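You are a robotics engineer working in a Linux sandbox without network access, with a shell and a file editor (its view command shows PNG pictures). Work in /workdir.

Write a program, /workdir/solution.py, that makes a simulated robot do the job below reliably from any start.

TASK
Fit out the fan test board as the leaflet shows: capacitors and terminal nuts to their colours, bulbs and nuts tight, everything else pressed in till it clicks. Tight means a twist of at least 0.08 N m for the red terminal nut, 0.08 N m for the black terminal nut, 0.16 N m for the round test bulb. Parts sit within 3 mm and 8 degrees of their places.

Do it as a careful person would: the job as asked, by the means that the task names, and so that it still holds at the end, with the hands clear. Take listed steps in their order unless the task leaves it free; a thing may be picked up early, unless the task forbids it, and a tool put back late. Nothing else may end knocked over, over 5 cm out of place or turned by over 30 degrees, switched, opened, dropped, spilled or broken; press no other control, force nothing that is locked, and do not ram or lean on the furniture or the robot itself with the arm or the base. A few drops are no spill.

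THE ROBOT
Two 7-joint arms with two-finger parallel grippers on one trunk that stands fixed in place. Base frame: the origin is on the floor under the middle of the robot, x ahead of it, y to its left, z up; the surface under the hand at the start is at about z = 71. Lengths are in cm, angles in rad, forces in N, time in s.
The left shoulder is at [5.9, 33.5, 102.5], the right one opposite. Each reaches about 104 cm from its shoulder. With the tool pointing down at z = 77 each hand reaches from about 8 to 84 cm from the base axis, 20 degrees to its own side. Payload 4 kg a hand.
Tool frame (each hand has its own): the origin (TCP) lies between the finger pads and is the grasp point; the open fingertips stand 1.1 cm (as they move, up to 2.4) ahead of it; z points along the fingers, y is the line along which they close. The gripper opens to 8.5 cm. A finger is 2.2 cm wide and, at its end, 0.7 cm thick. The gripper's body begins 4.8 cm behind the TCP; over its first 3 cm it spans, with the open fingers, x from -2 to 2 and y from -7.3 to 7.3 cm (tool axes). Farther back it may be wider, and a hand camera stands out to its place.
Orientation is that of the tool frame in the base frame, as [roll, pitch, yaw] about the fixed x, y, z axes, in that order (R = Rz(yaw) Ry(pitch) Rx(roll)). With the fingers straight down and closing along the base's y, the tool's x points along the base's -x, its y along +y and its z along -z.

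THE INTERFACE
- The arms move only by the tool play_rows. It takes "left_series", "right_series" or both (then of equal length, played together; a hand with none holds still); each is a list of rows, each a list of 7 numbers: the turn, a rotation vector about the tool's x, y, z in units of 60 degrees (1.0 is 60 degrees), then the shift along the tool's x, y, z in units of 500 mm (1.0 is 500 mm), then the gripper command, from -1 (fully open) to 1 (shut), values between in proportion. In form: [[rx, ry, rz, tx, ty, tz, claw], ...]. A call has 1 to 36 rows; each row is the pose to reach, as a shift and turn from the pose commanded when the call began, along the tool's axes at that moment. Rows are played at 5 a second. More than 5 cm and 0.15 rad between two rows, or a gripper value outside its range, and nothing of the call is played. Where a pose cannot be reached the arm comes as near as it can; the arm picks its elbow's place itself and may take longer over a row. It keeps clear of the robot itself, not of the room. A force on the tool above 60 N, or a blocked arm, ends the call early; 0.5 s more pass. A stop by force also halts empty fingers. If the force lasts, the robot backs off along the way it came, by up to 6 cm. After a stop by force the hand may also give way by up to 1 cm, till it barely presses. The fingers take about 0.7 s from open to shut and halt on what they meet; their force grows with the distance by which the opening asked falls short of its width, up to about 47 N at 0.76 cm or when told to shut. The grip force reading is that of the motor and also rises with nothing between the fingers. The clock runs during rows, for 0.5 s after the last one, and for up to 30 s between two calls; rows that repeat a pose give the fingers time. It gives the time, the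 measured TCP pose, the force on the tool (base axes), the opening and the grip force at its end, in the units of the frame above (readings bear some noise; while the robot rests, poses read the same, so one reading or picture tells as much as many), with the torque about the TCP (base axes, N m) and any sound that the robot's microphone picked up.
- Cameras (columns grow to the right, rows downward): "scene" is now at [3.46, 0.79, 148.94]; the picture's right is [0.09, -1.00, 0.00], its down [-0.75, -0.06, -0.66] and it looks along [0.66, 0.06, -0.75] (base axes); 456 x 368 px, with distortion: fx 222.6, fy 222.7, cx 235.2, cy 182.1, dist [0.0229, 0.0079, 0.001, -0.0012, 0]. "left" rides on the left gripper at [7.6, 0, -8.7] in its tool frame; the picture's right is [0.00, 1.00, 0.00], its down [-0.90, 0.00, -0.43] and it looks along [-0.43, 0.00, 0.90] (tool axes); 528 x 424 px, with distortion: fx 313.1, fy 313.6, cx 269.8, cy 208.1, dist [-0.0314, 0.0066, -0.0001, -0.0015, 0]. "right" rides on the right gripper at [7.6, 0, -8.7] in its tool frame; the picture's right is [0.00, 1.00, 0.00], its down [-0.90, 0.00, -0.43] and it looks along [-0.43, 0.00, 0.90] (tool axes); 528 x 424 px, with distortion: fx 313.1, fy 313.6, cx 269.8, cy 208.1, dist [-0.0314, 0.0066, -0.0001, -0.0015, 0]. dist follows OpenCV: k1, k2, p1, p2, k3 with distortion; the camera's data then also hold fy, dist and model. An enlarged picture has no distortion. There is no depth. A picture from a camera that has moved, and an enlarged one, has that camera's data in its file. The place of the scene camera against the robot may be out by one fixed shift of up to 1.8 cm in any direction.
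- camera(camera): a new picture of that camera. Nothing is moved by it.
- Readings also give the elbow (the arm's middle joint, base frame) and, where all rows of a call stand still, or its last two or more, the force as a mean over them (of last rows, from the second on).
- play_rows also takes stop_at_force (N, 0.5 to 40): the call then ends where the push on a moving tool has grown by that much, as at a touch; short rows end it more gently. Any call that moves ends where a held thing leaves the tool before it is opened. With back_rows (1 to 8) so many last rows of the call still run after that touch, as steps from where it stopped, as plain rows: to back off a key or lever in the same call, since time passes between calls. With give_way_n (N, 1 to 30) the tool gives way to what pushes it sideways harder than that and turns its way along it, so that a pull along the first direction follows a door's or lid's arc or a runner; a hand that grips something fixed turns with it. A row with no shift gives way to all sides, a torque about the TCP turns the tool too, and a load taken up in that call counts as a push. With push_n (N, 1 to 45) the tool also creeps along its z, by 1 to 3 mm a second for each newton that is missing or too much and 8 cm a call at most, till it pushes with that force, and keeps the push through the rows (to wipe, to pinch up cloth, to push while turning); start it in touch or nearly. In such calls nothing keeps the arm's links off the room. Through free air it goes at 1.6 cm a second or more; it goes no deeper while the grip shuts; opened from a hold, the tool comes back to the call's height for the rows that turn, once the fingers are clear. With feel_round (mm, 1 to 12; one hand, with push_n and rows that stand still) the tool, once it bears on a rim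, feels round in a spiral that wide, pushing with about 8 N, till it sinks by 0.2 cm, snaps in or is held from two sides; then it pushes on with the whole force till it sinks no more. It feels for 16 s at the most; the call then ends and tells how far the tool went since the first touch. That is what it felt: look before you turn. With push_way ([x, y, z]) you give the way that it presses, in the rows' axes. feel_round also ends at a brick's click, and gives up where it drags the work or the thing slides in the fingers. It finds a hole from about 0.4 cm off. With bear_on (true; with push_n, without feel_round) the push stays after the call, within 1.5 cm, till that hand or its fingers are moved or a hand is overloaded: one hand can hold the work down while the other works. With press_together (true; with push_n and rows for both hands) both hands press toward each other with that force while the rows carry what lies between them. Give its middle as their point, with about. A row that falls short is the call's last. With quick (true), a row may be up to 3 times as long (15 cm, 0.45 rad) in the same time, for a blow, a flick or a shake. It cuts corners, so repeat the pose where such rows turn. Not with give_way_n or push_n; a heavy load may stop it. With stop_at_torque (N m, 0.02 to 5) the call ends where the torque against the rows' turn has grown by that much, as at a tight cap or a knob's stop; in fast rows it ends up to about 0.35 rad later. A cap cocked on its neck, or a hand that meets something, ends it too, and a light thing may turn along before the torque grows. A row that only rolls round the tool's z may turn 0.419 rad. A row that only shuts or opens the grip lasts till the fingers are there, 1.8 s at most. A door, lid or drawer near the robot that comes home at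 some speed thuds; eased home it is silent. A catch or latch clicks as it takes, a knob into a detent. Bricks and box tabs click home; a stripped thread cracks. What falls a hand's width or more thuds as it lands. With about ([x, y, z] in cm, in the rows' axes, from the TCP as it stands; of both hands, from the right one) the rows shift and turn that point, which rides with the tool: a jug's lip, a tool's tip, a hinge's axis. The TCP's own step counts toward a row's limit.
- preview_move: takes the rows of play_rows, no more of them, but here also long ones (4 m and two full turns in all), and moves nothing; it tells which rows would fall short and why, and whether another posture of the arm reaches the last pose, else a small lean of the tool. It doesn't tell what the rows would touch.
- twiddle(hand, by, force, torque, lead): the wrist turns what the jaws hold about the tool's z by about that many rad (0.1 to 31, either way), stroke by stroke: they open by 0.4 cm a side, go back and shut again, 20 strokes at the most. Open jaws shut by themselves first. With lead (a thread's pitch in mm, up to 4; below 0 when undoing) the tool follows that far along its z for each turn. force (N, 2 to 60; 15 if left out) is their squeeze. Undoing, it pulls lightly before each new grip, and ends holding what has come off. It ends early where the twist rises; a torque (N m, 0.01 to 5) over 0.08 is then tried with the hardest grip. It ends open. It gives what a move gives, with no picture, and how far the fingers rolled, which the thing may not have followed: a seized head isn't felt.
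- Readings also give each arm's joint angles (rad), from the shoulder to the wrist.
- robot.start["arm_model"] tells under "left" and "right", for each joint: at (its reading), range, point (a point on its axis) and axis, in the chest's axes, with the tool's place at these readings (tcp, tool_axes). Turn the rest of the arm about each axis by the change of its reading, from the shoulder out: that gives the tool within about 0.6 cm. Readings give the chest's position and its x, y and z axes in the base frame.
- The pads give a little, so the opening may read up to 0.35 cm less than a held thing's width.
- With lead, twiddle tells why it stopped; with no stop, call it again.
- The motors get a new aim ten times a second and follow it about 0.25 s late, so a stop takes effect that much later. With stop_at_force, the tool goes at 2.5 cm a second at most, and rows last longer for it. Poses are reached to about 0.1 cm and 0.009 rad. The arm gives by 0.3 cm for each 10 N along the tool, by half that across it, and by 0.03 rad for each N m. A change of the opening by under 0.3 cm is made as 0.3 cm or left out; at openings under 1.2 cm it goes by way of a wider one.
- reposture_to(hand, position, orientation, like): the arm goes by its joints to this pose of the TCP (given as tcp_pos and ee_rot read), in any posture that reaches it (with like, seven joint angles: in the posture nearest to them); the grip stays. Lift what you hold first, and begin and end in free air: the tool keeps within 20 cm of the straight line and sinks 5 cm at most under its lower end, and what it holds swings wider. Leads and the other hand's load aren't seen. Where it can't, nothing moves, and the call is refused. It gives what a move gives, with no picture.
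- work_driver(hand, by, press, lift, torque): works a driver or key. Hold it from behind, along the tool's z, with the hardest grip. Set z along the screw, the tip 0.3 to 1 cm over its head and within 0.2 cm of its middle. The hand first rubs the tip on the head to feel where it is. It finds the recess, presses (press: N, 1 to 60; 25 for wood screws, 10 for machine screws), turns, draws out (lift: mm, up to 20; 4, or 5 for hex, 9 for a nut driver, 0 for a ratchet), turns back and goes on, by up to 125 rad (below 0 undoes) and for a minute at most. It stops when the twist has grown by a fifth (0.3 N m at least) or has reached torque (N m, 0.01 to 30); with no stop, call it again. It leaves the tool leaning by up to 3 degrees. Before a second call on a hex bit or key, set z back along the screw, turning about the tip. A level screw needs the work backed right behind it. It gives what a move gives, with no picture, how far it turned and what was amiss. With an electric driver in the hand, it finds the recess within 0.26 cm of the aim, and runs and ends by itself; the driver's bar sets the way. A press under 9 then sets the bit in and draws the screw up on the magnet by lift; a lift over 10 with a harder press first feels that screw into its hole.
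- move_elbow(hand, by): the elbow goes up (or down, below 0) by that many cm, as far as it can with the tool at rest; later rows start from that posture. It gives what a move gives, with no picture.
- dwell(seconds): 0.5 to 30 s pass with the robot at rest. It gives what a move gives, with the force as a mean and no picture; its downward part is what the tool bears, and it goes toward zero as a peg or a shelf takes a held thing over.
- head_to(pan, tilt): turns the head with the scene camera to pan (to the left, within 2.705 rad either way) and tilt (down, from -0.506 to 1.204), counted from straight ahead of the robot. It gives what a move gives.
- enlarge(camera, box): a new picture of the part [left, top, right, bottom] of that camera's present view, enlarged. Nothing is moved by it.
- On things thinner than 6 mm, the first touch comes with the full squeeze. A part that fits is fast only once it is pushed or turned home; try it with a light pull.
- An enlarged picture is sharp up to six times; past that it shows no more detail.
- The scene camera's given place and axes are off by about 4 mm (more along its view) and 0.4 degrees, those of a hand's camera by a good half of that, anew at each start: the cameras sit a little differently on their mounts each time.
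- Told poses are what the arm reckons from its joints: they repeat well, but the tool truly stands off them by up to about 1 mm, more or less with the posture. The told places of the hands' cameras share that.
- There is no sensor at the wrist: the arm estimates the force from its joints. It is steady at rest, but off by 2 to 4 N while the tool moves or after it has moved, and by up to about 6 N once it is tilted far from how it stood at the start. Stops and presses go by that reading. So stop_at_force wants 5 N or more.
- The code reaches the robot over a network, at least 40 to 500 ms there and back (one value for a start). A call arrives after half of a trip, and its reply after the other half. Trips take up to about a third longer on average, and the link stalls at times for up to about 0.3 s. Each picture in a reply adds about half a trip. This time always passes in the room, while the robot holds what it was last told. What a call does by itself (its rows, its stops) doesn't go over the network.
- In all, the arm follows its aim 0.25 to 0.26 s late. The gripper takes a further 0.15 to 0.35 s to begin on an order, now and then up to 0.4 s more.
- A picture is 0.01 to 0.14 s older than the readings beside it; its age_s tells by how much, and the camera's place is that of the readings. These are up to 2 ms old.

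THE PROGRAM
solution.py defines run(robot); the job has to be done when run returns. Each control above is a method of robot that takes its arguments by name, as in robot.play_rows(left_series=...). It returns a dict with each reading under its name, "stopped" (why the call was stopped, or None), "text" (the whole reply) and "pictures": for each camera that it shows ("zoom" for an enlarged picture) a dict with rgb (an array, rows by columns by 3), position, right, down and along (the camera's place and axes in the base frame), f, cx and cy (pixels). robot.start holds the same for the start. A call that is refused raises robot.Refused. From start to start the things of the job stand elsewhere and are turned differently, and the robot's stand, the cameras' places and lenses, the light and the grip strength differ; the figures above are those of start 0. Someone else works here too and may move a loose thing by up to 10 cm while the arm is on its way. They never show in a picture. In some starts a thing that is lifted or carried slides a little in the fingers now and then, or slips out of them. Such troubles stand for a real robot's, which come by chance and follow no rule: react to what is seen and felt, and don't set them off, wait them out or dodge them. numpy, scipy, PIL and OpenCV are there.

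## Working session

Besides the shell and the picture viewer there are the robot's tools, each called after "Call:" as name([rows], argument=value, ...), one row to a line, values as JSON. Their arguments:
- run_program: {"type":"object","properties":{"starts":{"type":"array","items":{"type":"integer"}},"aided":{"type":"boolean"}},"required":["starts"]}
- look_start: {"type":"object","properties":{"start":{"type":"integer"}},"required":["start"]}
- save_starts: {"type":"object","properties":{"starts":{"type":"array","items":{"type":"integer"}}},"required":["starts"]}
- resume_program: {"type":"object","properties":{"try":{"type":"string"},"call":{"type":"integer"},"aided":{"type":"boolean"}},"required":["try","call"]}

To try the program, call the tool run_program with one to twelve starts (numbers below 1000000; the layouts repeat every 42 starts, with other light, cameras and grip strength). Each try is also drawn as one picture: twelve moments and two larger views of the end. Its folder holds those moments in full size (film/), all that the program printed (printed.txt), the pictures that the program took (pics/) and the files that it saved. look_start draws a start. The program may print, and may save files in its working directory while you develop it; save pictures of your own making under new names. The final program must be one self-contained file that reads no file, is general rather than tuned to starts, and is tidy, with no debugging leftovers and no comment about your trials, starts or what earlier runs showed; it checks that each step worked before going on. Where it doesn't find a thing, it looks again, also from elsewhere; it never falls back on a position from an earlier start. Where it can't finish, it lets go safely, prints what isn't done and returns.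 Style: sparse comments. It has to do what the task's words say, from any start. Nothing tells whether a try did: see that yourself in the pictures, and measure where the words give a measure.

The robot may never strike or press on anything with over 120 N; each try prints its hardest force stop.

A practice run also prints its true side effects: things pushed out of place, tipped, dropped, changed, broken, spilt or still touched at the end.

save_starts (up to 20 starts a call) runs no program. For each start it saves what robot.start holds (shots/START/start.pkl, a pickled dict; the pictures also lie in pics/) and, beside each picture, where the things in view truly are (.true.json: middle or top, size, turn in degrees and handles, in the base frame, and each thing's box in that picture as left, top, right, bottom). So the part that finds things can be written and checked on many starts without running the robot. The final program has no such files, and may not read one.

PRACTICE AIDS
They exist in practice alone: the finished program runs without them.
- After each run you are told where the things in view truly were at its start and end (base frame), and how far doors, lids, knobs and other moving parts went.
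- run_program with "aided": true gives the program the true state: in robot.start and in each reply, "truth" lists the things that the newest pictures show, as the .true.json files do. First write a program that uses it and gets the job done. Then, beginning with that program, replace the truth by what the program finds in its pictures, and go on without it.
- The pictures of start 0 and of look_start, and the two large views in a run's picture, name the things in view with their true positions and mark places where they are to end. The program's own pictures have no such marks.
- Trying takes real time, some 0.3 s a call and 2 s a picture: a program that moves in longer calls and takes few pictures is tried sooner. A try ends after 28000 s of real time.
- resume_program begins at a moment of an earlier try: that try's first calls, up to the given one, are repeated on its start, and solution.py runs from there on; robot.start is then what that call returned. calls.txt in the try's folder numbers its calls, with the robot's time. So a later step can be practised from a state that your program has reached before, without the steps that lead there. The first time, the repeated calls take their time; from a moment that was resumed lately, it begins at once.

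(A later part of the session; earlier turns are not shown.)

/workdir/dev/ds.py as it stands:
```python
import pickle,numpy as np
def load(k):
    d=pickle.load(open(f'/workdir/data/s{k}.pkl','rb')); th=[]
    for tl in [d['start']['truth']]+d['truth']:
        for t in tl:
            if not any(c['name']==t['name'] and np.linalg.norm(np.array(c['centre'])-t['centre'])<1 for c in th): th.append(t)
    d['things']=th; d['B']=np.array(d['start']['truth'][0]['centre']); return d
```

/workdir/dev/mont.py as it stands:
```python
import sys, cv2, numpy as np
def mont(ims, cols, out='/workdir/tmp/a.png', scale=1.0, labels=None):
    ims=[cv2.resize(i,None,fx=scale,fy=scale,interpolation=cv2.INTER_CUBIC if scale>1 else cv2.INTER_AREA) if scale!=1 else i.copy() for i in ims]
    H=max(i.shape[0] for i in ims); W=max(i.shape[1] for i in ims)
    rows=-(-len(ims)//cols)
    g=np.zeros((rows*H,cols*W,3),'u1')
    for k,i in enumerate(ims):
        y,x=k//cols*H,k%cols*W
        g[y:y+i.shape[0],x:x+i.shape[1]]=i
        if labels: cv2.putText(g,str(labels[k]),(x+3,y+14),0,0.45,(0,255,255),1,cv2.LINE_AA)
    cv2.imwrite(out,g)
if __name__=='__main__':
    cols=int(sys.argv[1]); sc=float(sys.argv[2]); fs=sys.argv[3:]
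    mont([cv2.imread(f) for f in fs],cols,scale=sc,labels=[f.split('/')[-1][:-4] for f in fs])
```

```bash
cd /workdir && cat dev/g_job.py; cat dev/z_debug.py
```

```text
# ---------------------------------------------------------------- the job

# Per side: where the camera stands and what it looks at, from the board's middle, and how the hand is turned.
SURVEY = {"right": [(-20, -30, -9, -30, 0), (-4, -42, -7, -32, 0), (3, -40, 11, -32, 0), (-8, -32, 11, -30, 0),
                    (1, -20, 10, -28, 0), (1, -26, -7, -28, 0), (-12, -12, -11, -18, 0), (-8, -8, 0, 0, 70),
                    (-8, -2, 0, 0, -70)],
          "left": [(-20, 30, -9, 30, 0), (-4, 42, -7, 32, 0), (-4, 38, 6, 32, 0), (2, 22, 5, 30, 0),
                   (1, 26, -7, 28, 0), (-10, 24, 4, 30, 0), (-12, 12, -11, 18, 0), (-8, 8, 0, 0, -70),
                   (-8, 2, 0, 0, 70)]}
STOCK = {"right": list(KINDS)[:8], "left": list(KINDS)[8:]}
CLOSE_UP = (0.3, 0.2, 0.14, 0.1, 0.07, 0.05)


def squeeze(kind, width):
    """The opening to ask for: shut, but gentle on glass."""
    return width - 0.6 if kind.name == "bulb" and width > 4 else 0.0


def end_over_end(kind, T):
    """The pose with the part's two ends changed over."""
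    return T @ pose(None, kind.shape.middle) @ pose(about(EY, np.pi)) @ pose(None, -kind.shape.middle)


class Fitter:
    def __init__(self, robot):
        readings = dict(robot.start)
        self.robot, self.jobs = robot, jobs()
        self.arms = [Arm(robot, side, readings) for side in ("left", "right")]
        self.bench = Bench([job.kind.name for job in self.jobs])

    def other(self, arm):
        return self.arms[self.arms[0] is arm]

    def go(self, arm, goal, relief, needed=True):
        if not self.other(arm).part:
            self.other(arm).park(relief)
        if not arm.travel(goal, relief) and needed:
            raise Setback(f"the {arm.side} arm does not reach its goal")

    def view_from(self, arm, eye, target, relief, roll=0):
        self.go(arm, arm.viewpoint(eye, target, relief, roll), relief, False)
        return arm.view()

    # ------------------------------------------------------------ finding things

    def find_board(self):
        """Finds the board roughly with the head's camera."""
        picture, (pan, tilt) = self.robot.start["pictures"]["scene"], self.robot.start["head pan, tilt"]
        best = 0, None
        for aside in (0, 0.3, -0.3, 0.6, -0.6):
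            found = locate(BOARD, "plate", shift(62, 0, 71 + BOARD_HEIGHT), [View(picture)], 24, 12)
            best = max(best, found, key=lambda f: f[0])
            note('board', found[0], found[1][:3, 3])  #D
            if best[0] > 0.15:
                break
            for arm in self.arms:
                arm.move(moved(arm.T, arm.rest[:3, 3] - arm.T[:3, 3]))
            self.robot.head_to(pan=pan + aside, tilt=tilt)
            picture = self.robot.camera(camera="scene")["pictures"]["scene"]
        self.bench.board = self.bench.origin = best[1]

    def calibrate(self, arm, views):
        """Fits the board together with the error of the camera's mount, and takes the plate as a grey card."""
        told = views[0].T
        board = locate(BOARD, "plate", self.bench.board, views[-3:], 4, 6)[1]
        board = fit(BOARD, board, views, (0.5, 0.4, 0.3, 0.2, 0.15, 0.1), belief((1, 1, 0.05), (0.002, 0.002, 0.1)),
                    every=2, mount=belief(0.2, 0.004))
        arm.mount_error = arm.mount_error @ inv(told) @ views[0].T
        plate = apply(board, BOARD.skin[BOARD.skin[:, 6] == COLOURS.index("plate"), :3])
        light = np.log(np.vstack([v.colours(plate[v.clear(plate, [])]) for v in views]) + 1)
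        gain = np.exp((-0.045, 0, 0.043) - np.median(light - light.mean(1, keepdims=True), 0))
        arm.balance = arm.balance * gain
        for view in views:
            view.rgb *= np.float32(gain)
        self.bench.board = self.bench.origin = board
        note('calib', arm.side, arm.mount_error[:3, 3], rotvec(arm.mount_error[:3, :3]) / DEG, gain, board[:3, 3], eul(board), judge(BOARD, board, views))  #D

    def survey(self, arm):
        bench, relief = self.bench, Relief(self.bench)
        views = [self.view_from(arm, apply(bench.origin, np.array([x, y, 32.5])),
                                apply(bench.origin, np.array([u, v, -BOARD_HEIGHT])), relief, roll)
                 for x, y, u, v, roll in SURVEY[arm.side]]
        self.calibrate(arm, views)
        beside = bench.origin @ shift(-6.3, 30.5 * arm.link.side, MAT_HEIGHT - BOARD_HEIGHT)
        score, bench.mats[arm.side] = locate(MATS[arm.side], "mat", beside, views[:6], 6, 12, [(BOARD, bench.board)])
        bench.sort_out(views, bench.origin[:3, 3] + (0, 24 * arm.link.side, 0), 26, STOCK[arm.side], False)
        note('mat', score, [(p.kind.name, p.centre.round(1), round(p.score, 2)) if p.T is not None else p.kind.name + ' MISSING' for p in bench.parts if p.kind.name in STOCK[arm.side]])  #D
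        snap('survey', views[:6], bench.things())  #D

    def take_stock(self):
        if restore(self): return  #D
        self.find_board()
        for arm in reversed(self.arms):
            self.survey(arm)

    def inspect(self, spot, radius):
        """Looks at a patch of the bench from four sides and brings what is known of it up to date."""
        bench, relief = self.bench, Relief(self.bench)
        spot = np.array([*spot[:2], bench.table])
        arm = self.arms[int(spot[1] < 0)]
        views = [self.view_from(arm, spot + (x, y, 22 + radius), spot, relief)
                 for x, y in ((-13, 0), (-3, -10), (4, 0), (-3, 10))]
        bench.sort_out(views, spot, radius, KINDS, True)
        note('inspect', spot, [p.kind.name for p in bench.parts if p.T is None and p.bay is None])  #D
        snap('inspect', views, bench.things())  #D

    def seek(self, part):
        """Looks for a lost part, first where it was last seen and then all over the bench."""
        spots = [apply(self.bench.origin, np.array([x, y, 0])) for x in (-11, 7) for y in (-38, -19, 0, 19, 38)]
        near = part.last_seen
        if near is None:
            near = apply(self.bench.origin, np.array([0, 28 if part.kind.name in STOCK["left"] else -28, 0]))
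        else:
            self.inspect(near, 12)
        for spot in sorted(spots, key=lambda s: np.linalg.norm(s - near)):
            if part.T is not None:
                return
            self.inspect(spot, 13)
        if part.T is None:
            raise Setback(f"no {part.kind.name} is to be found")

    def recognise(self, kind, T, view, others, info):
        """Fits a part to a close picture, both ways round if its ends look alike; gives its score and its pose."""
        found = []
        for guess in [T] + [end_over_end(kind, T)] * (kind.family in ("capacitor", "rocker", "knob")):
            U = fit(kind.shape, guess, [view], (0.45, 0.35) + CLOSE_UP, info, others, play=0.005)
            found.append((judge(kind.shape, U, [view], others, kind.colour), U))
        note('  recognise', kind.name, [round(f[0], 2) for f in found], np.round(kind.differ(T, found[0][1]), 2))  #D
        return found[-1] if found[-1][0] > 1.15 * found[0][0] + 0.03 else found[0]

    def check_grasp(self, arm):
        """Measures how the part sits in the fingers; tells whether that is much as it was taken to be."""
        kind, others = arm.part.kind, self.bench.things()
        view = arm.view(apply(arm.load, kind.shape.middle), kind.shape.reach + 0.7)
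        believed, axes = arm.load, arm.T[:3, :3]
        loose = 0.2 if kind.name == "bulb" else 0.02
        info = belief((0.3, 0.12, 0.3), (loose, 0.2, loose), axes)
        score, T = self.recognise(kind, believed, view, others, info)
        if score < 0.42:
            pivot = arm.T @ shift(z=fingertip(arm.width) - 0.6)
            tries = [pivot @ pose(about(EY, a * DEG), (x, 0, z)) @ inv(pivot) @ believed
                     for a in (0, -20, 20, -45, 45) for x, z in ((0, 0), (0, 0.6), (0.6, 0), (-0.6, 0), (0, -0.6))]
            tries = [fit(kind.shape, U, [view], (0.45, 0.3, 0.2, 0.14), info, others, 2, 0.005) for U in tries]
            U = max(tries, key=lambda U: judge(kind.shape, U, [view], others, kind.colour))
            score, T = max((score * 1.1, T), self.recognise(kind, U, view, others, info), key=lambda f: f[0])
        note('  in hand', round(score, 2), (apply(T, kind.shape.middle) - apply(believed, kind.shape.middle)) @ axes, rotvec(T[:3, :3] @ believed[:3, :3].T) @ axes / DEG)  #D
        snap('hand', [view], [(kind.shape, T)], others)  #D
        if score > 0.15:
            arm.grasp = Grasps(inv(T) @ arm.T, arm.grasp.width, arm.grasp.flaw)
        return score <= 0.15 or np.all(np.less(kind.differ(believed, T), (0.3, 0.1)))

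    def check_board(self, arm, job, radius):
        """Measures where the board is, around the job's place and as this camera sees it."""
        bench = self.bench
        held = [(arm.part.shape, arm.load)] if arm.part else []
        view = arm.view(apply(bench.board @ job.seat, job.depth * EZ), radius, held)
        others = bench.things()[1:]
        board = fit(BOARD, bench.board, [view], (0.5, 0.35, 0.25) * (radius > 5) + CLOSE_UP[1:],
                    belief((1, 1, 0.04), (0.002, 0.002, 0.02)), others, play=0.005)
        score = judge(BOARD, board, [view], others)
        note('  board', round(score, 2), (board @ job.seat - bench.board @ job.seat)[:3, 3], eul(board))  #D
        snap('board', [view], [(BOARD, board), *held], others)  #D
        bench.board = board

    # ------------------------------------------------------------ moving parts

    def shut(self, arm, part, grasp):
        arm.grip(squeeze(part.kind, grasp.width))
        if not -0.4 < arm.width - grasp.width < 0.3:
            note('  BAD WIDTH', arm.width, grasp.width)  #D
            arm.grip(max(arm.width, grasp.width) + 0.8)
            return False
        arm.part, arm.grasp = part, grasp
        return True

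    def let_go(self, arm, slack=0.4):
        arm.part = None
        arm.grip(arm.width + 2 * slack)

    def draw_out(self, arm):
        arm.move(moved(arm.T, 2.2 * straight_up(arm.T)), 0.6)

    def reach_down(self, arm, goal, relief):
        """Brings the open fingers down round a part; tells whether nothing was in their way."""
        near = moved(goal, 1.8 * straight_up(goal))
        self.go(arm, moved(near, EZ * max(0.8, relief.lift(near, arm.cloud(), 0.7))), relief)
        return arm.creep(near) < 0.4 and arm.creep(goal, 0.3) < 0.35

    def pick(self, part, step):
        arm, kind, bench = step.arm, part.kind, self.bench
        relief = Relief(bench)
        self.other(arm).park(relief)
        arm.opening = step.grasp.width + 2 * step.slack
        watch = step.T @ step.grasp.G @ shift(z=-5.5)
        self.go(arm, moved(watch, EZ * relief.lift(watch, arm.cloud())), relief)
        view = arm.view(part.centre, kind.shape.reach + 2)
        score, T = self.recognise(kind, step.T, view, bench.things(part), belief((0.5, 0.5, 0.07), (0.07, 0.07, 0.3)))
        snap('pick', [view], [(kind.shape, T)], bench.things(part))  #D
        if score < DOUBTFUL:
            part.lose()
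            raise Setback(f"the {kind.name} is not where it was")
        part.T = T
        if np.any(np.greater(kind.differ(step.T, T), (0.35, 0.12))):
            return
        if not (self.reach_down(arm, T @ step.grasp.G, relief) and self.shut(arm, part, step.grasp)):
            self.draw_out(arm)
            part.lose()
            raise Setback(f"the fingers missed the {kind.name}")
        arm.grasp = Grasps(step.grasp.G @ shift(*(inv(T @ step.grasp.G) @ arm.T)[:3, 3] * (1, 0, 1)),
                           step.grasp.width, step.grasp.flaw)
        part.held = True
        self.draw_out(arm)
        arm.move(moved(arm.T, EZ * relief.lift(arm.T, arm.cloud(), 0.5)), 1.5)
        self.check_grasp(arm)

    def hand_over(self, giver, step, planner):
        taker, part, relief = step.arm, giver.part, planner.relief
        spot = planner.meeting(giver, giver.grasp, taker, step.grasp)
        if spot is None:
            raise Setback("the hands cannot meet")
        self.go(giver, spot @ giver.grasp.G, relief)
        if not self.check_grasp(giver):
            return
        taker.opening = step.grasp.width + 0.9
        self.go(taker, giver.load @ step.grasp.G @ shift(z=-13), relief)
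        taker.move(giver.load @ step.grasp.G @ shift(z=-5), 2, stop_at_force=10)
        view = taker.view(apply(giver.load, part.shape.middle), part.shape.reach + 1.5, [giver.blind])
        T = fit(part.shape, giver.load, [view], CLOSE_UP, belief((0.2, 0.2, 0.1), 0.02, view.T[:3, :3]), play=0.005)
        note('  taker sees', round(judge(part.shape, T, [view], (), part.kind.colour), 2), (apply(T, part.shape.middle) - apply(giver.load, part.shape.middle)) @ taker.T[:3, :3])  #D
        snap('taker', [view], [(part.shape, T)])  #D
        goal = T @ step.grasp.G
        if not (taker.creep(goal @ shift(z=-2)) < 0.4 and taker.creep(goal, 0.3) < 0.35
                and self.shut(taker, part, step.grasp)):
            taker.move(goal @ shift(z=-12), 1.5)
            raise Setback(f"the {taker.side} hand missed the {part.kind.name}")
        self.let_go(giver)
        giver.move(giver.T @ shift(z=-7), 0.8)
        giver.park(relief)
        self.check_grasp(taker)

    def set_down(self, arm, step, relief):
        part = arm.part
        self.go(arm, moved(step.T @ arm.grasp.G, 2.5 * EZ), relief)
        self.check_grasp(arm)
        arm.creep(moved(step.T @ arm.grasp.G, 0.5 * EZ))
        arm.creep(moved(step.T @ arm.grasp.G, -0.6 * EZ), 0.12, 6)
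        part.T, part.held = moved(arm.load, EZ * (step.T - arm.load)[2, 3]), False
        self.let_go(arm, 0.5)
        self.draw_out(arm)

    # ------------------------------------------------------------ fitting parts

    def insert(self, arm, job, step, relief):
        """Starts the held part into its place; tells whether it stayed in the fingers as planned."""
        bench, seat = self.bench, inv(self.bench.board) @ step.T

        def over(height):
            """The tool's pose with the part this far above the rim."""
            return bench.board @ shift(z=job.depth + height) @ seat @ arm.grasp.G

        def height():
            return (inv(bench.board @ seat) @ arm.load)[2, 3] - job.depth

        self.go(arm, over(2.5 + relief.lift(over(2.5), arm.cloud(), 0.7)), relief)
        if not self.check_grasp(arm):
            return False
        self.check_board(arm, job, 8)
        for attempt in range(4):
            if arm.creep(over(0.8)) > 0.4:
                break
            self.check_grasp(arm)
            self.check_board(arm, job, 4.5)
            arm.move(over(0.25), 0.3)
            note('  aim', (arm.T - over(0.25))[:3, 3], gap(arm.T, over(0.25))[1] / DEG)  #D
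            arm.creep(over(-job.depth - 0.2), 0.12)
            note('  TOUCH', job.kind.name, round(height(), 2), 'of', job.depth, (arm.T - over(0))[:2, 3])  #D
            if height() > -0.4 and attempt:
                arm.push(10, [arm.T] * 5, feel_round=3)
                arm.ease()
                note('  FELT', round(height(), 2), (arm.T - over(0))[:2, 3])  #D
< truncated lines 283-297 >
...v(self.bench.board @ job.seat) @ arm.load)[:3, 3], arm.clicked)  #D
        arm.ease()
        job.done = arm.clicked
        self.leave_in_place(arm, job)

    def thumb(self, job):
        """Presses on the part's top with shut fingers till it clicks."""
        bench, shape = self.bench, job.kind.shape
        tilts = np.array([0, 15, -15, 30, -30])
        R = about(EY, tilts * DEG) @ FINGERS_DOWN
        edge = np.stack([0.9 * np.sign(-R[:, 2, 0].round(3)), 0 * tilts, fingertip(0) + 0 * tilts], 1)
        tips = Grasps(pose(R, shape.high[2] * EZ - np.einsum("nij,nj->ni", R, edge)), 0 * tilts, 0 * tilts)
        relief, poses = Relief(bench, job.part), job.seat @ pose(yaws(30 if job.kind.round else 90))
        costs = np.array([hold_costs(arm, relief, bench.board @ poses, tips, 47, 2.0, (0.0,))[0] for arm in self.arms])
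        if not np.isfinite(costs.min()):
            raise Setback(f"no finger reaches the {job.kind.name}")
        side, turned, k = np.unravel_index(costs.argmin(), costs.shape)
        arm, home = self.arms[side], poses[turned] @ tips.G[k]
        arm.opening = 0.0
        self.go(arm, bench.board @ shift(z=job.depth + 2) @ home, Relief(bench))
        self.check_board(arm, job, 8)
        arm.clicked = False
        arm.creep(bench.board @ shift(z=job.depth + 0.3) @ home)
        arm.creep(bench.board @ shift(z=-0.5) @ home, 0.2)
        for force in (35, 45):
            if not arm.clicked:
                arm.push(force, [arm.T] * 8)
                note('  THUMB', job.kind.name, force, (inv(bench.board) @ arm.T - home)[:3, 3], arm.clicked)  #D
        proud = (inv(bench.board) @ arm.T - home)[2, 3]
        arm.ease()
        arm.move(moved(arm.T, 3 * EZ), 1)
        job.done = arm.clicked or proud < 0.15
        if not job.done:
            raise Setback(f"the {job.kind.name} does not click")

    def swivel(self, arm, axis, by, sink=0.0, step=0.12):
        """Poses that turn the tool about an upright axis, clockwise, and lower it by sink."""
        n, pivot = int(abs(by) / step) + 1, pose(None, axis)
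        return [pivot @ pose(about(EZ, -by * k / n), -EZ * sink * k / n) @ inv(pivot) @ arm.T for k in range(1, n + 1)]

    def catch_thread(self, arm, job, relief):
        """Turns the held part under light pressure till a light pull no longer lifts it."""
        for _ in range(3):
            start, foot = arm.T, arm.load[:3, 3]
            ahead = np.array(self.swivel(arm, foot, 2.2))
            free = (arm.link.solve(ahead)[1] < 0.9) & np.isfinite(relief.crowding(ahead, hand_cloud(float(arm.grasp.width), 0.35)))
            ahead = list(ahead[:max(4, np.argmin([*free, False]))])
            arm.push(7, ahead)
            arm.ease()
            low = arm.T[2, 3]
            arm.move(moved(arm.T, 0.5 * EZ), 0.15)
            note('  THREAD', len(ahead) * 0.12, 'sank', start[2, 3] - low, 'rose', arm.T[2, 3] - low, arm.reading('contact_force'))  #D
            if arm.T[2, 3] - low < 0.2:
                arm.move(moved(arm.T, -0.4 * EZ), 0.2)
                return self.leave_in_place(arm, job)
            arm.move(moved(start, 0.3 * EZ))
            arm.creep(moved(start, -0.3 * EZ), 0.12)
        arm.move(moved(arm.T, 3 * EZ), 1)
        raise Setback(f"the thread of the {job.kind.name} does not catch")

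    def take_to_turn(self, job, grasps, slack):
        """Puts open fingers round a threaded part; gives the arm, its grasp and how far a stroke may turn."""
        bench, kind = self.bench, job.kind
        stands = job.seat @ shift(z=0.5)
        plans = [(*strokes(arm, Relief(bench, job.part), bench.board @ job.seat, grasps, slack), arm) for arm in self.arms]
        cost, grasp, first, last, arm = min(plans, key=lambda plan: plan[0])
        if grasp is None:
            raise Setback(f"no hand can turn the {kind.name}")
        relief, hold = Relief(bench), pose(about(EZ, first)) @ grasp.G
        arm.opening = grasp.width + 2 * slack
        self.go(arm, bench.board @ shift(z=4) @ stands @ hold, relief)
        self.check_board(arm, job, 8)
        view, others = arm.view(apply(bench.board @ stands, kind.shape.middle), kind.shape.reach + 1.5), bench.fixtures()
        others = [thing for thing in others if np.linalg.norm(thing[1] - bench.board @ job.seat) > 0.01]
        T = fit(kind.shape, bench.board @ stands, [view], (0.6, 0.45) + CLOSE_UP, belief((0.05, 0.05, 1), 0.03), others, play=0.005)
        note('  STANDS', kind.name, round(judge(kind.shape, T, [view], others, kind.colour), 2), (inv(bench.board @ job.seat) @ T)[:3, 3], eul(T), arm.side, first, last, cost)  #D
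        snap('stands', [view], [(kind.shape, T)], others)  #D
        proud = float(np.clip((inv(bench.board @ job.seat) @ T)[2, 3], 0, job.depth))
        if not self.reach_down(arm, bench.board @ shift(z=proud) @ job.seat @ hold, relief):
            self.draw_out(arm)
            raise Setback(f"the fingers do not get round the {kind.name}")
        return arm, grasp, first - last

    def tighten_nut(self, job):
        arm, _, _ = self.take_to_turn(job, centred(2.44, 1.45, [0]), 0.5)
        for _ in range(6):
            reply = arm.call("twiddle", hand=arm.side, by=20, lead=10 * job.pitch, torque=0.16)
            job.done = "torque asked" in reply["text"]
            if job.done or reply["stopped"]:
                break
        arm.opening = arm.width
        self.draw_out(arm)
        if not job.done:
            raise Setback(f"the {job.kind.name} does not come tight")

    def tighten_bulb(self, job):
        arm, grasp, sweep = self.take_to_turn(job, centred(4.5, 5.35, [0, 15, -15, 30, -30, 45, -45]), 0.4)
        axis, start, turned, stops = (self.bench.board @ job.seat)[:3, 3], arm.T, 0.0, 0
        while stops < 2 and turned < 30:
            arm.grip(squeeze(job.kind, grasp.width))
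            before = arm.T
            why = arm.play(self.swivel(arm, axis, sweep, sweep / (2 * np.pi) * job.pitch), stop_at_torque=0.35)
            done = (-rotvec(arm.T[:3, :3] @ before[:3, :3].T)[2] + 0.3) % (2 * np.pi) - 0.3
            turned, stops = turned + done, stops + 1 if why and done < 0.6 else 0
            note('  STROKE', round(done, 2), round(turned, 1), arm.T[2, 3], arm.reading('moment'), arm.reading('contact_force'), arm.reading('grasp_force'))  #D
            arm.grip(grasp.width + 0.8)
            if stops < 2:
                arm.play(self.swivel(arm, axis, -done))
                arm.move(moved(start, EZ * (arm.T - start)[2, 3]))
        self.draw_out(arm)
        job.done = stops >= 2
        if not job.done:
            raise Setback("the bulb does not come tight")

    # ------------------------------------------------------------ the order of work

    def choose(self, job):
        """The part of the job's kind that is easiest to fit, and how to take it."""
        parts = [p for p in self.bench.parts if p.kind is job.kind and p.bay is None]
        if all(p.T is None for p in parts):
            self.seek(parts[0])
        plans = [(Planner(self.arms, self.bench, p, job).from_rest(p.T), p) for p in parts if p.T is not None]
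        step, part = min(plans, key=lambda plan: plan[0].cost + 2 * plan[1].setbacks)
        if not step.action:
            raise Setback(f"there is no way to take the {job.kind.name}")
        return part, step

    def bring(self, job):
        """Takes a part of the job's kind to its place, a step at a time."""
        for _ in range(12):
            arm = next((arm for arm in self.arms if arm.part), None)
            if arm is None:
                part, step = self.choose(job)
                plan_note(job, step)  #D
                self.pick(part, step)
                continue
            planner = Planner(self.arms, self.bench, arm.part, job)
            step = planner.from_hand(arm)
            plan_note(job, step)  #D
            if not np.isfinite(step.cost):
                raise Setback(f"there is no way on with the {job.kind.name}")
            if step.action == "hand over":
                self.hand_over(arm, step, planner)
            elif step.action == "set down":
                self.set_down(arm, step, planner.relief)
            else:
                arm.clicked = False
                if self.insert(arm, job, step, planner.relief):
                    return self.catch_thread(arm, job, planner.relief) if job.pitch else self.press_in(arm, job)
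        raise Setback(f"the {job.kind.name} does not get to its place")

    def recover(self, job, setback):
        note('SETBACK', setback)  #D
        for arm in self.arms:
            if arm.part and isinstance(setback, Slipped) and arm.width < max(0.5, arm.opening + 0.15):
                arm.part.T, arm.part.held = arm.load, False
                arm.part.lose()
                arm.part = None

    def put_aside(self, job):
        for arm in self.arms:
            if arm.part:
                planner = Planner(self.arms, self.bench, arm.part, job)
                self.set_down(arm, planner.aside(arm), planner.relief)

    def work(self, job):
        checkpoint(self, job)  #D
        for _ in range(4):
            try:
                if job.part is None:
                    self.bring(job)
                if not job.done:
                    {"nut": self.tighten_nut, "bulb": self.tighten_bulb}.get(job.kind.family, self.thumb)(job)
                return
            except Setback as setback:
                self.recover(job, setback)
        self.put_aside(job)

    def run(self):
        self.take_stock()
        for job in self.jobs:
            if skip(job): continue  #D
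            self.work(job)
        for arm in self.arms:
            arm.park(Relief(self.bench))
        for job in self.jobs:
            if not job.done:
                print("Not done:", job)


def run(robot):
    begin(robot)  #D
    Fitter(robot).run()


# DEBUG
import os, pickle, sys, time, glob, traceback
np.set_printoptions(suppress=True, precision=2, linewidth=250)
STATE = dict(calls=0, time=0.0, snaps=0, log=None, robot=None)
def eul(T): return Rotation.from_matrix(T[:3, :3]).as_euler('xyz', degrees=True).round(1)
def note(*a):
    if STATE['log']:
        print(f"{STATE['time']:7.1f}", *[round(float(x), 2) if isinstance(x, (float, np.floating)) else x for x in a], file=STATE['log'], flush=True)
def begin(robot):
    STATE.update(log=open('log.txt', 'w'), calls_log=open('mycalls.txt', 'w'), robot=robot, time=robot.start['time'], t0=time.time())
    os.makedirs('dbg', exist_ok=True)
def called(arm, control, arguments, reply):
    STATE['time'] = reply.get('time', STATE['time'])
    if control in ('camera', 'enlarge'):
        STATE['truth'] = reply.get('truth'); return
    extra = {k: v for k, v in reply.items() if not k.startswith(('time', 'stopped', 'text', 'pictures', 'truth', 'chest', 'head', 'left_', 'right_', 'left joints allow', 'right joints allow'))}
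    args = {k: (len(v) if k.endswith('series') else np.round(v, 2).tolist() if not isinstance(v, str) else v) for k, v in arguments.items()}
    r = lambda n: reply.get(arm.side + '_' + n)
    print(f"{STATE['time']:7.1f}", control, args, 'p', r('tcp_pos'), 'F', r('contact_force'), 'M', r('moment'), 'w', r('gripper_width'), r('grasp_force'), 'q', r('joint angles'), (reply['stopped'] or '')[:110], extra or '', file=STATE['calls_log'], flush=True)
    if extra or (reply['stopped'] and 'as much as was asked' not in reply['stopped']): note('    !', arm.side, control, (reply['stopped'] or '')[:110], extra or '')
def plan_note(job, step):
    if step.action:
        tool = None if step.T is None else step.T @ step.grasp.G
        note(' >', step.action, step.arm.side, round(float(step.cost), 1), step.route, 'w', step.grasp and float(step.grasp.width), '' if tool is None else (tool[:3, 3].round(1), 'tilt', round(angle(tool[:3, 2], -EZ) / DEG)), step.slack)
def snap(tag, views, items, others=None):
    for v in views:
        im = np.clip(v.rgb[..., ::-1], 0, 255).astype('u1').copy()
        for sh, T in items:
            if sh is LEAFLET: continue
            seen = open_edges(sh, T, v, in_line(sh, T, v, items if others is None else others), 1); P, M, role, _ = sh.contour(apply(inv(T), v.eye))
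            for q, r in zip(v.project(apply(T, P[seen])), role[seen]):
                cv2.circle(im, (int(q[0] * 16), int(q[1] * 16)), 16 if len(views) == 1 else 8, [0, (255, 255, 0), (0, 255, 255), (0, 255, 0)][r], -1, cv2.LINE_AA, 4)
        STATE['snaps'] += 1
        name = f"dbg/{STATE['time']:06.1f}_{STATE['snaps']:03d}_{tag}"
        cv2.imwrite(name + '.jpg', im)
        if len(views) == 1 or tag == 'inspect':
            names = {id(k.shape): k.name for k in KINDS.values()}; names.update({id(BOARD): 'board', id(LEAFLET): 'leaflet', id(MATS['left']): 'left', id(MATS['right']): 'right'})
            blind = lambda s: names.get(id(s)) or next(round(w / 10, 1) for w in range(90) if hand_shape.cache_info() and abs(s.corners[0][:, 1].max() + w / 20) < 0.03)
            pickle.dump(dict(png=cv2.imencode('.jpg', np.clip(v.rgb, 0, 255).astype('u1'), [1, 97])[1], f=v.f, centre=v.centre, T=v.T, blinds=[(blind(s), T) for s, T in v.blinds], items=[(names[id(s)], T) for s, T in items], others=[(names[id(s)], T) for s, T in others or []], truth=STATE.get('truth')), open(name + '.pkl', 'wb'))
def dump(f):
    b = f.bench
    return dict(board=b.board, origin=b.origin, mats=b.mats, parts=[(p.T, p.bay, p.last_seen, p.setbacks) for p in b.parts], jobs=[(None if j.part is None else b.parts.index(j.part), j.done) for j in f.jobs], arms=[(a.mount, a.mount_error, a.balance, a.opening, {k: v for k, v in a.lens.items() if k != 'rgb'}) for a in f.arms], job=None, time=STATE['time'])
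def checkpoint(f, job):
    note('=====', f.jobs.index(job), job, 'cpu', round(time.process_time()), 'real', round(time.time() - STATE['t0']))
    pickle.dump(dump(f), open(f'dbg/state{f.jobs.index(job):02d}.pkl', 'wb'))
def restore(f):
    if not CFG.get('state') or f.robot.start['time'] < 1: return False
    d, b = pickle.load(open(CFG['state'], 'rb')), f.bench
    b.board, b.origin, b.mats = d['board'], d['origin'], d['mats']
    for p, v in zip(b.parts, d['parts']): p.T, p.bay, p.last_seen, p.setbacks = v
    for j, (k, done) in zip(f.jobs, d['jobs']): j.part, j.done = None if k is None else b.parts[k], done
    for a, v in zip(f.arms, d['arms']): a.mount, a.mount_error, a.balance, a.opening = v[:4]
    return True
def skip(job):
    only = CFG.get('only', {}).get(int(round(STATE['robot'].start['left_tcp_pos'][0] * 100)))
    return job.done or (only is not None and not any(w in job.kind.name for w in only.split()))
_run = run
def run(robot):
    try: _run(robot)
    except Exception: note(traceback.format_exc()); print('CRASH', traceback.format_exc()[-300:])
    note('END cpu', round(time.process_time()), 'real', round(time.time() - STATE['t0']))
def print(*a, **k):
    import builtins
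    if 'file' in k: builtins.print(*a, **k)
    else: note(*a)
```

```bash
cd /workdir && sed -n 275,302p dev/g_job.py; cat dev/lib.py; cat tmp/t10.py; ls runs; ls runs/015*
```

```text
            arm.move(over(0.25), 0.3)
            note('  aim', (arm.T - over(0.25))[:3, 3], gap(arm.T, over(0.25))[1] / DEG)  #D
            arm.creep(over(-job.depth - 0.2), 0.12)
            note('  TOUCH', job.kind.name, round(height(), 2), 'of', job.depth, (arm.T - over(0))[:2, 3])  #D
            if height() > -0.4 and attempt:
                arm.push(10, [arm.T] * 5, feel_round=3)
                arm.ease()
                note('  FELT', round(height(), 2), (arm.T - over(0))[:2, 3])  #D
            if height() < -0.4:
                return True
        arm.move(moved(arm.T, 2 * EZ), 1)
        raise Setback(f"the {job.kind.name} does not go in")

    def leave_in_place(self, arm, job):
        job.part = arm.part
        job.part.held, job.part.bay = False, job.seat
        self.let_go(arm, 0.35)
        self.draw_out(arm)

    def press_in(self, arm, job):
        """Presses the held part home as hard as the grip bears."""
        arm.push(26, [arm.T] * 8)
        note('  PUSHED', job.kind.name, (inv(self.bench.board @ job.seat) @ arm.load)[:3, 3], arm.clicked)  #D
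        arm.ease()
        job.done = arm.clicked
        self.leave_in_place(arm, job)

    def thumb(self, job):
import sys; sys.path.insert(0,'/workdir/dev')
import os
for _f in os.environ.get('PARTS','a_geom b_models c_vision d_arm e_bench f_plan').split():
    exec(compile(open(f'/workdir/dev/{_f}.py').read(),_f,'exec'))
from mont import mont
from ds import load
import time,pickle
def draw(v,items,sc=1,crop=None,others=(),cols=None):
    im=np.clip(v.rgb[...,::-1],0,255).astype('u1'); o=np.zeros(2)
    if crop is not None:
        c,r=crop; u=v.project(np.array(c)); px=int(r*v.f/np.linalg.norm(c-v.eye)); o=np.round(u-px); im=cv2.warpAffine(im,np.float32([[1,0,-o[0]],[0,1,-o[1]]]),(2*px,2*px)); sc=sc/(2*px)
    im=cv2.resize(im,None,fx=sc,fy=sc,interpolation=cv2.INTER_CUBIC).copy()
    for k,(sh,T) in enumerate(items):
        seen=open_edges(sh,T,v,in_line(sh,T,v,others),1); P,M,role,_=sh.contour(apply(inv(T),v.eye))
        for q,r in zip(v.project(apply(T,P[seen]))-o,role[seen]):
            cv2.circle(im,(int((q[0]+.5)*sc*16-8),int((q[1]+.5)*sc*16-8)),14,cols[k] if cols else [0,(255,255,0),(0,255,255),(0,255,0)][r],-1,cv2.LINE_AA,4)
    return im
def eul(T): return Rotation.from_matrix(T[:3,:3]).as_euler('xyz',degrees=True).round(1)
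np.set_printoptions(suppress=True,precision=2,linewidth=170)
def calibrated(k,zoom=False):
    D=load(k); B=shift(*D['B'][:2],75.5); BS=board_shape(); out={}
    for side in('right','left'):
        vs=[View(w['pics'][0]) for w in D['views'] if w['side']==side]; T0=vs[0].T
        T=fit(BS,B,vs,(.5,.4,.3,.2,.15,.1),belief((1,1,.05),(.002,.002,.1)),mount=belief(.2,.004),every=2)
        E=inv(T0)@vs[0].T
        cols=[]
        for v in vs:
            P=apply(T,BS.skin[BS.skin[:,6]==COLOURS.index('plate'),:3]); uv=v.project(P); cols.append(v.sample(uv[v.shows(uv)&(uv[:,1]<250)]) if (v.shows(uv)&(uv[:,1]<250)).any() else np.zeros((0,3)))
        c=np.median(np.log(np.vstack(cols)+1)-np.log(np.vstack(cols)+1).mean(1,keepdims=True),0); bal=np.exp(np.array([-0.045,0,0.043])-c)
        out[side]=[]
        for w in D['views']:
            if w['side']==side:
                for p in (w['pics'][1:] if zoom else w['pics'][:1]):
                    out[side].append(View(p,told_pose(p)@E,bal,[(hand_shape(8.5),w['T'])] if 'hand_shape' in globals() else []))
        out[side+'B']=T
    return D,out
NAMES={'white rocker module':'rocker','cream regulator module':'regulator','black regulator knob':'knob','red neon lens':'lens','porcelain fuse carrier':'fuse','black shorting link':'link','red terminal nut':'red nut','black terminal nut':'black nut','round test bulb':'bulb',**{c+' test capacitor':c+' capacitor' for c in RING_COLOURS}}
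ALL=[n for n in KINDS for _ in range(dict(rocker=4,fuse=3,link=2,bulb=2).get(n,1))]
exec(open('/workdir/dev/lib.py').read())
class A:
    def __init__(s,D,side): s.side=side; s.link=Linkage(D['start']['arm_model'][side],np.array(D['start']['chest position']))
def tilt(T): return int(angle(T[:3,2],-EZ)/DEG+.5)
t=time.time(); print({f:len(grasps_of(f)) for f in JAWS},time.time()-t,len(hand_cloud(2.,.5)))
for k in map(int,sys.argv[1:]):
    D=load(k); d=pickle.load(open(f'/workdir/data/b{k}.pkl','rb')); b=Bench(ALL); b.board=b.origin=d['board']; b.mats=d['mats']; arms=[A(D,'left'),A(D,'right')]; t=time.time(); out=[]
    for p,T in zip(b.parts,d['T']): p.T=T
    for job in jobs():
        c=[p for p in b.loose() if p.kind is job.kind]
        if not c: continue
        c.sort(key=lambda p:-min([np.linalg.norm(p.centre-q.centre) for q in b.loose() if q is not p]+[9]))
        for p in c:
            pl=Planner(arms,b,p,job); s=pl.from_rest(p.T)
            if s.action: break
        txt=f'{job.kind.name[:4]}[{s.cost:.1f}]'
        for n in range(8):
            if not s.action: txt+='FAIL'; break
            if s.action=='pick': arm,g=s.arm,s.grasp; txt+=f' {arm.side[0].upper()}{tilt(s.T@g.G)}'+('*' if s.slack<.4 else '')
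            elif s.action=='hand over':
                M=pl.meeting(arm,g,s.arm,s.grasp); txt+=f' h{angle(g.G[:3,2],s.grasp.G[:3,2])/DEG:.0f}'+('NOMEET' if M is None else ''); arm,g=s.arm,s.grasp
            elif s.action=='set down': txt+=f' s{tilt(s.T@g.G)}'; s=pl.from_rest(s.T); continue
            else: txt+=f' i{tilt(s.T@g.G)}'; break
            s=pl.onward(arm,Grasps([g.G],[g.width],[g.flaw]),np.zeros(1))[0]
            if not np.isfinite(s.cost): s=Step()
        p.bay=job.seat; out.append(txt)
    print(k,D['B'][:2],f'{time.time()-t:.0f}s',' | '.join(out),flush=True)
002_start1
003_start0
004_start0
005_start0
006_start0
007_start0
008_start0
009_start0
010_start0
011_start0
011_start42
012_start0
012_start42
013_start0
013_start1
013_start2
013_start3
013_start4
013_start5
013_start6
013_start7
013_start8
013_start9
014_start10
014_start11
014_start12
014_start13
014_start14
014_start15
014_start16
014_start17
014_start18
014_start19
015_start0
015_start11
015_start14
015_start19
015_start2
015_start8
015_start9
runs/015_start0:
calls.txt
dbg
film
film.png
log.txt
mycalls.txt
pics
printed.txt
solution.py

runs/015_start11:
calls.txt
dbg
film
film.png
log.txt
mycalls.txt
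pics
printed.txt
solution.py

runs/015_start14:
calls.txt
dbg
film
film.png
log.txt
mycalls.txt
pics
printed.txt
solution.py

runs/015_start19:
calls.txt
dbg
film
film.png
log.txt
mycalls.txt
pics
printed.txt
solution.py

runs/015_start2:
calls.txt
dbg
film
film.png
log.txt
mycalls.txt
pics
printed.txt
solution.py

runs/015_start8:
calls.txt
dbg
film
film.png
log.txt
mycalls.txt
pics
printed.txt
solution.py

runs/015_start9:
calls.txt
dbg
film
film.png
log.txt
mycalls.txt
pics
printed.txt
solution.py
```

```bash
cd /workdir && cut -c1-220 runs/015_start0/log.txt | head -90; ls runs/015_start0/dbg | grep jpg | head -60 | tr '\n' ' '
```

```text
    0.0 board 0.23 [60.78 -0.07 75.52]
   35.4 calib right [ 0.03 -0.03 -0.03] [-0.    0.05  0.15] [1. 1. 1.] [60.63 -1.15 75.5 ] [ 0.1 -0.  -0. ] 0.48
   35.4 mat 0.66 [('rocker', array([ 69.2, -45.1,  72.5]), np.float64(0.72)), ('rocker', array([ 54.5, -33.1,  72.8]), np.float64(0.62)), ('rocker', array([ 56.9, -20.5,  72.9]), np.float64(0.51)), ('rocker', array([ 56.
   82.5 calib left [ 0.13 -0.02  0.02] [-0.17  0.08  0.14] [0.98 1.01 1.01] [60.52 -1.15 75.56] [ 0.   0.  -0.1] 0.63
   82.5 mat 0.44 [('fuse', array([54.7, 21.3, 73.8]), np.float64(0.59)), ('fuse', array([54.8, 29.4, 73.7]), np.float64(0.5)), ('fuse', array([44.9, 14.4, 72. ]), np.float64(0.4)), ('link', array([49.9, 38.6, 72.5]), np.
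   82.5 ===== 0 rocker at (0.0, -0.4) on the board cpu 33 real 111
   82.5  > pick right 0.8 insert w 4.0 (array([ 56.3, -28.5,  75.4]), 'tilt', 1) 0.5
  107.8   recognise rocker [np.float64(0.27), np.float64(0.27)] [0.04 0.  ]
  116.4   recognise rocker [np.float64(0.16), np.float64(0.16)] [0.17 0.01]
  116.4   recognise rocker [np.float64(0.17), np.float64(0.09)] [0.01 0.  ]
  116.4   in hand 0.17 [-0.13 -0.05  0.09] [ 0.18 -0.53 -0.2 ]
  116.4  > insert right 0.7 insert w 4.0 (array([60.6, -1.4, 78.3]), 'tilt', 1) 0.5
  123.1   recognise rocker [np.float64(0.38), np.float64(0.44)] [0.01 0.01]
  123.1   recognise rocker [np.float64(0.4), np.float64(0.25)] [0.01 0.  ]
  123.1   in hand 0.42 [ 0.01 -0.    0.01] [ 0.17 -0.27  0.01]
  123.1   board 0.63 [ 0.08  0.01 -0.05] [ 0.  0. -0.]
  125.5   recognise rocker [np.float64(0.39), np.float64(0.47)] [0.02 0.  ]
  125.5   recognise rocker [np.float64(0.4), np.float64(0.26)] [0.02 0.  ]
  125.5   in hand 0.42 [ 0.01 -0.   -0.02] [0.14 0.13 0.03]
  125.5   board 0.37 [ 0.03  0.02 -0.  ] [ 0.   0.  -0.1]
  127.3   aim [-0.09  0.    0.02] 0.25
  130.5   TOUCH rocker -0.55 of 1.1 [-0.11 -0.04]
  132.7     ! right play_rows  {'heard': 'snap'}
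  132.7   PUSHED rocker [-0.08 -0.06 -0.19] True
  137.3 ===== 1 rocker at (0.0, -4.7) on the board cpu 36 real 164
  137.3  > pick right 3.4 hand w 4.0 (array([ 54.3, -33.2,  74.3]), 'tilt', 1) 0.5
  141.1   recognise rocker [np.float64(0.6), np.float64(0.4)] [0.11 0.02]
  149.3   recognise rocker [np.float64(0.53), np.float64(0.46)] [0.1  0.03]
  149.3   in hand 0.53 [-0.03 -0.06  0.07] [ 0.03  1.86 -0.1 ]
  149.3  > hand over left 3.2 hand w 2.2  0.5
  153.9   recognise rocker [np.float64(0.43), np.float64(0.3)] [0.02 0.01]
  153.9   in hand 0.43 [-0.01  0.01  0.02] [-0.03  0.41  0.02]
  164.2   taker sees 0.47 [-0.12 -0.11 -0.06]
  174.2 UNWIND right (0.05744562646537999, 0.004748607914419898) [-1.52  0.45 -1.48  1.81  0.46  1.31 -0.07] (array([[-1.59,  0.45, -1.58,  1.84,  0.46,  1.33, -0.11]]), array([0.]))
  182.9   recognise rocker [np.float64(0.38), np.float64(0.43)] [0.08 0.01]
  182.9   recognise rocker [np.float64(0.47), np.float64(0.35)] [0.08 0.  ]
  182.9   in hand 0.47 [-0.7  -0.05 -0.17] [-0.07 47.27 -0.14]
  182.9  > insert left inf insert w 2.2 (array([58.6, -5.8, 76.9]), 'tilt', 47) 0.5
  182.9 SETBACK there is no way on with the rocker
  182.9  > insert left inf insert w 2.2 (array([58.6, -5.8, 76.9]), 'tilt', 47) 0.5
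  182.9 SETBACK there is no way on with the rocker
  182.9  > insert left inf insert w 2.2 (array([58.6, -5.8, 76.9]), 'tilt', 47) 0.5
  182.9 SETBACK there is no way on with the rocker
  182.9  > insert left inf insert w 2.2 (array([58.6, -5.8, 76.9]), 'tilt', 47) 0.5
  182.9 SETBACK there is no way on with the rocker
  189.1   recognise rocker [np.float64(0.21), np.float64(0.15)] [0.17 0.04]
  189.1   recognise rocker [np.float64(0.31), np.float64(0.25)] [0.03 0.03]
  189.1   in hand 0.31 [ 0.85 -0.   -0.14] [ 0.25 56.46 -0.06]
  196.2 ===== 2 rocker at (0.0, -9.0) on the board cpu 38 real 225
  196.2  > pick right 3.3 hand w 4.0 (array([ 57. , -20.8,  74.3]), 'tilt', 5) 0.5
  205.5   recognise rocker [np.float64(0.0), np.float64(0.0)] [0.04 0.08]
  205.5 SETBACK the rocker is not where it was
  205.5  > pick left 3.4 hand w 2.2 (array([55.2, -2.6, 79.6]), 'tilt', 0) 0.5
  215.1   recognise rocker [np.float64(0.29), np.float64(0.42)] [0.15 0.06]
  215.1  > pick left 3.3 hand w 2.2 (array([52.3, -4.3, 79.6]), 'tilt', 13) 0.5
  222.1   recognise rocker [np.float64(0.37), np.float64(0.3)] [0.35 0.02]
  230.6   recognise rocker [np.float64(0.24), np.float64(0.24)] [0.11 0.09]
  230.6   recognise rocker [np.float64(0.49), np.float64(0.42)] [0.09 0.01]
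  230.6   in hand 0.49 [-0.8  -0.04  0.88] [  0.08 -56.41  -0.33]
  230.6  > hand over right 3.2 hand w 4.0  0.5
  237.5   recognise rocker [np.float64(0.44), np.float64(0.42)] [0.07 0.03]
  237.5   in hand 0.44 [ 0.04 -0.   -0.06] [ 0.03  1.92 -0.03]
  246.5   taker sees 0.02 [-0.05  0.02 -0.03]
  252.6     ! right play_rows stopped in row 1 (right hand): the held thing left the tool; the commanded pose is now the measured one 
  252.6   BAD WIDTH 0.0 4.0
  256.5 SETBACK the right hand missed the rocker
  256.5  > hand over right 3.1 hand w 4.0  0.5
  272.6   recognise rocker [np.float64(0.63), np.float64(0.5)] [0.04 0.01]
  272.6   in hand 0.63 [-0.03  0.    0.01] [ 0.04  0.38 -0.01]
  283.0   taker sees 0.08 [-0.17 -0.02 -0.09]
  289.0   BAD WIDTH 0.0 4.0
  293.0 SETBACK the right hand missed the rocker
  293.0  > hand over right 3.1 hand w 4.0  0.5
  301.1   recognise rocker [np.float64(0.61), np.float64(0.5)] [0.02 0.01]
  301.1   in hand 0.61 [ 0.01 -0.   -0.02] [ 0.   -0.4   0.01]
  311.6   taker sees 0.05 [-0.08  0.04 -0.04]
  317.5     ! right play_rows stopped in row 1 (right hand): the held thing left the tool; the commanded pose is now the measured one 
  317.5   BAD WIDTH 0.0 4.0
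  321.2 SETBACK the right hand missed the rocker
  331.9   recognise rocker [np.float64(0.12), np.float64(0.12)] [0.13 0.12]
  331.9   recognise rocker [np.float64(0.23), np.float64(0.13)] [0.04 0.  ]
  331.9   in hand 0.23 [-0.74 -0.05  0.63] [ -0.1  -43.11  -0.16]
  339.6 ===== 3 rocker at (0.0, -13.3) on the board cpu 43 real 364
  339.6  > pick left 3.5 hand w 4.0 (array([53.7, -3.3, 78.7]), 'tilt', 15) 0.5
  344.1   recognise rocker [np.float64(0.26), np.float64(0.26)] [0.45 0.06]
  344.1  > pick left 3.5 hand w 4.0 (array([53.2, -3.3, 78.7]), 'tilt', 15) 0.5
  346.5   recognise rocker [np.float64(0.27), np.float64(0.27)] [0.04 0.02]
  356.1   recognise rocker [np.float64(0.18), np.float64(0.19)] [0.12 0.07]
  356.1   recognise rocker [np.float64(0.23), np.float64(0.15)] [0.01 0.  ]
  356.1   in hand 0.23 [-0.72  0.   -0.09] [-0.26 15.99  0.3 ]
0035.4_001_survey.jpg 0035.4_002_survey.jpg 0035.4_003_survey.jpg 0035.4_004_survey.jpg 0035.4_005_survey.jpg 0035.4_006_survey.jpg 0082.5_007_survey.jpg 0082.5_008_survey.jpg 0082.5_009_survey.jpg 0082.5_010_survey.jpg 0082.5_011_survey.jpg 0082.5_012_survey.jpg 0107.8_013_pick.jpg 0116.4_014_hand.jpg 0123.1_015_hand.jpg 0123.1_016_board.jpg 0125.5_017_hand.jpg 0125.5_018_board.jpg 0141.1_019_pick.jpg 0149.3_020_hand.jpg 0153.9_021_hand.jpg 0164.2_022_taker.jpg 0182.9_023_hand.jpg 0189.1_024_hand.jpg 0205.5_025_pick.jpg 0215.1_026_pick.jpg 0222.1_027_pick.jpg 0230.6_028_hand.jpg 0237.5_029_hand.jpg 0246.5_030_taker.jpg 0272.6_031_hand.jpg 0283.0_032_taker.jpg 0301.1_033_hand.jpg 0311.6_034_taker.jpg 0331.9_035_hand.jpg 0344.1_036_pick.jpg 0346.5_037_pick.jpg 0356.1_038_hand.jpg 0360.1_039_hand.jpg 0366.1_040_hand.jpg 0370.4_041_hand.jpg 0381.0_042_taker.jpg 0394.5_043_hand.jpg 0396.8_044_hand.jpg 0404.8_045_taker.jpg 0420.9_046_hand.jpg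 0426.8_047_hand.jpg 0432.7_048_hand.jpg 0442.7_049_taker.jpg 0455.9_050_hand.jpg 0458.1_051_hand.jpg 0466.1_052_taker.jpg 0482.1_053_hand.jpg 0487.8_054_hand.jpg 0493.6_055_hand.jpg 0503.7_056_taker.jpg 0516.8_057_hand.jpg 0529.7_058_hand.jpg 0531.4_059_hand.jpg 0540.8_060_taker.jpg 
```

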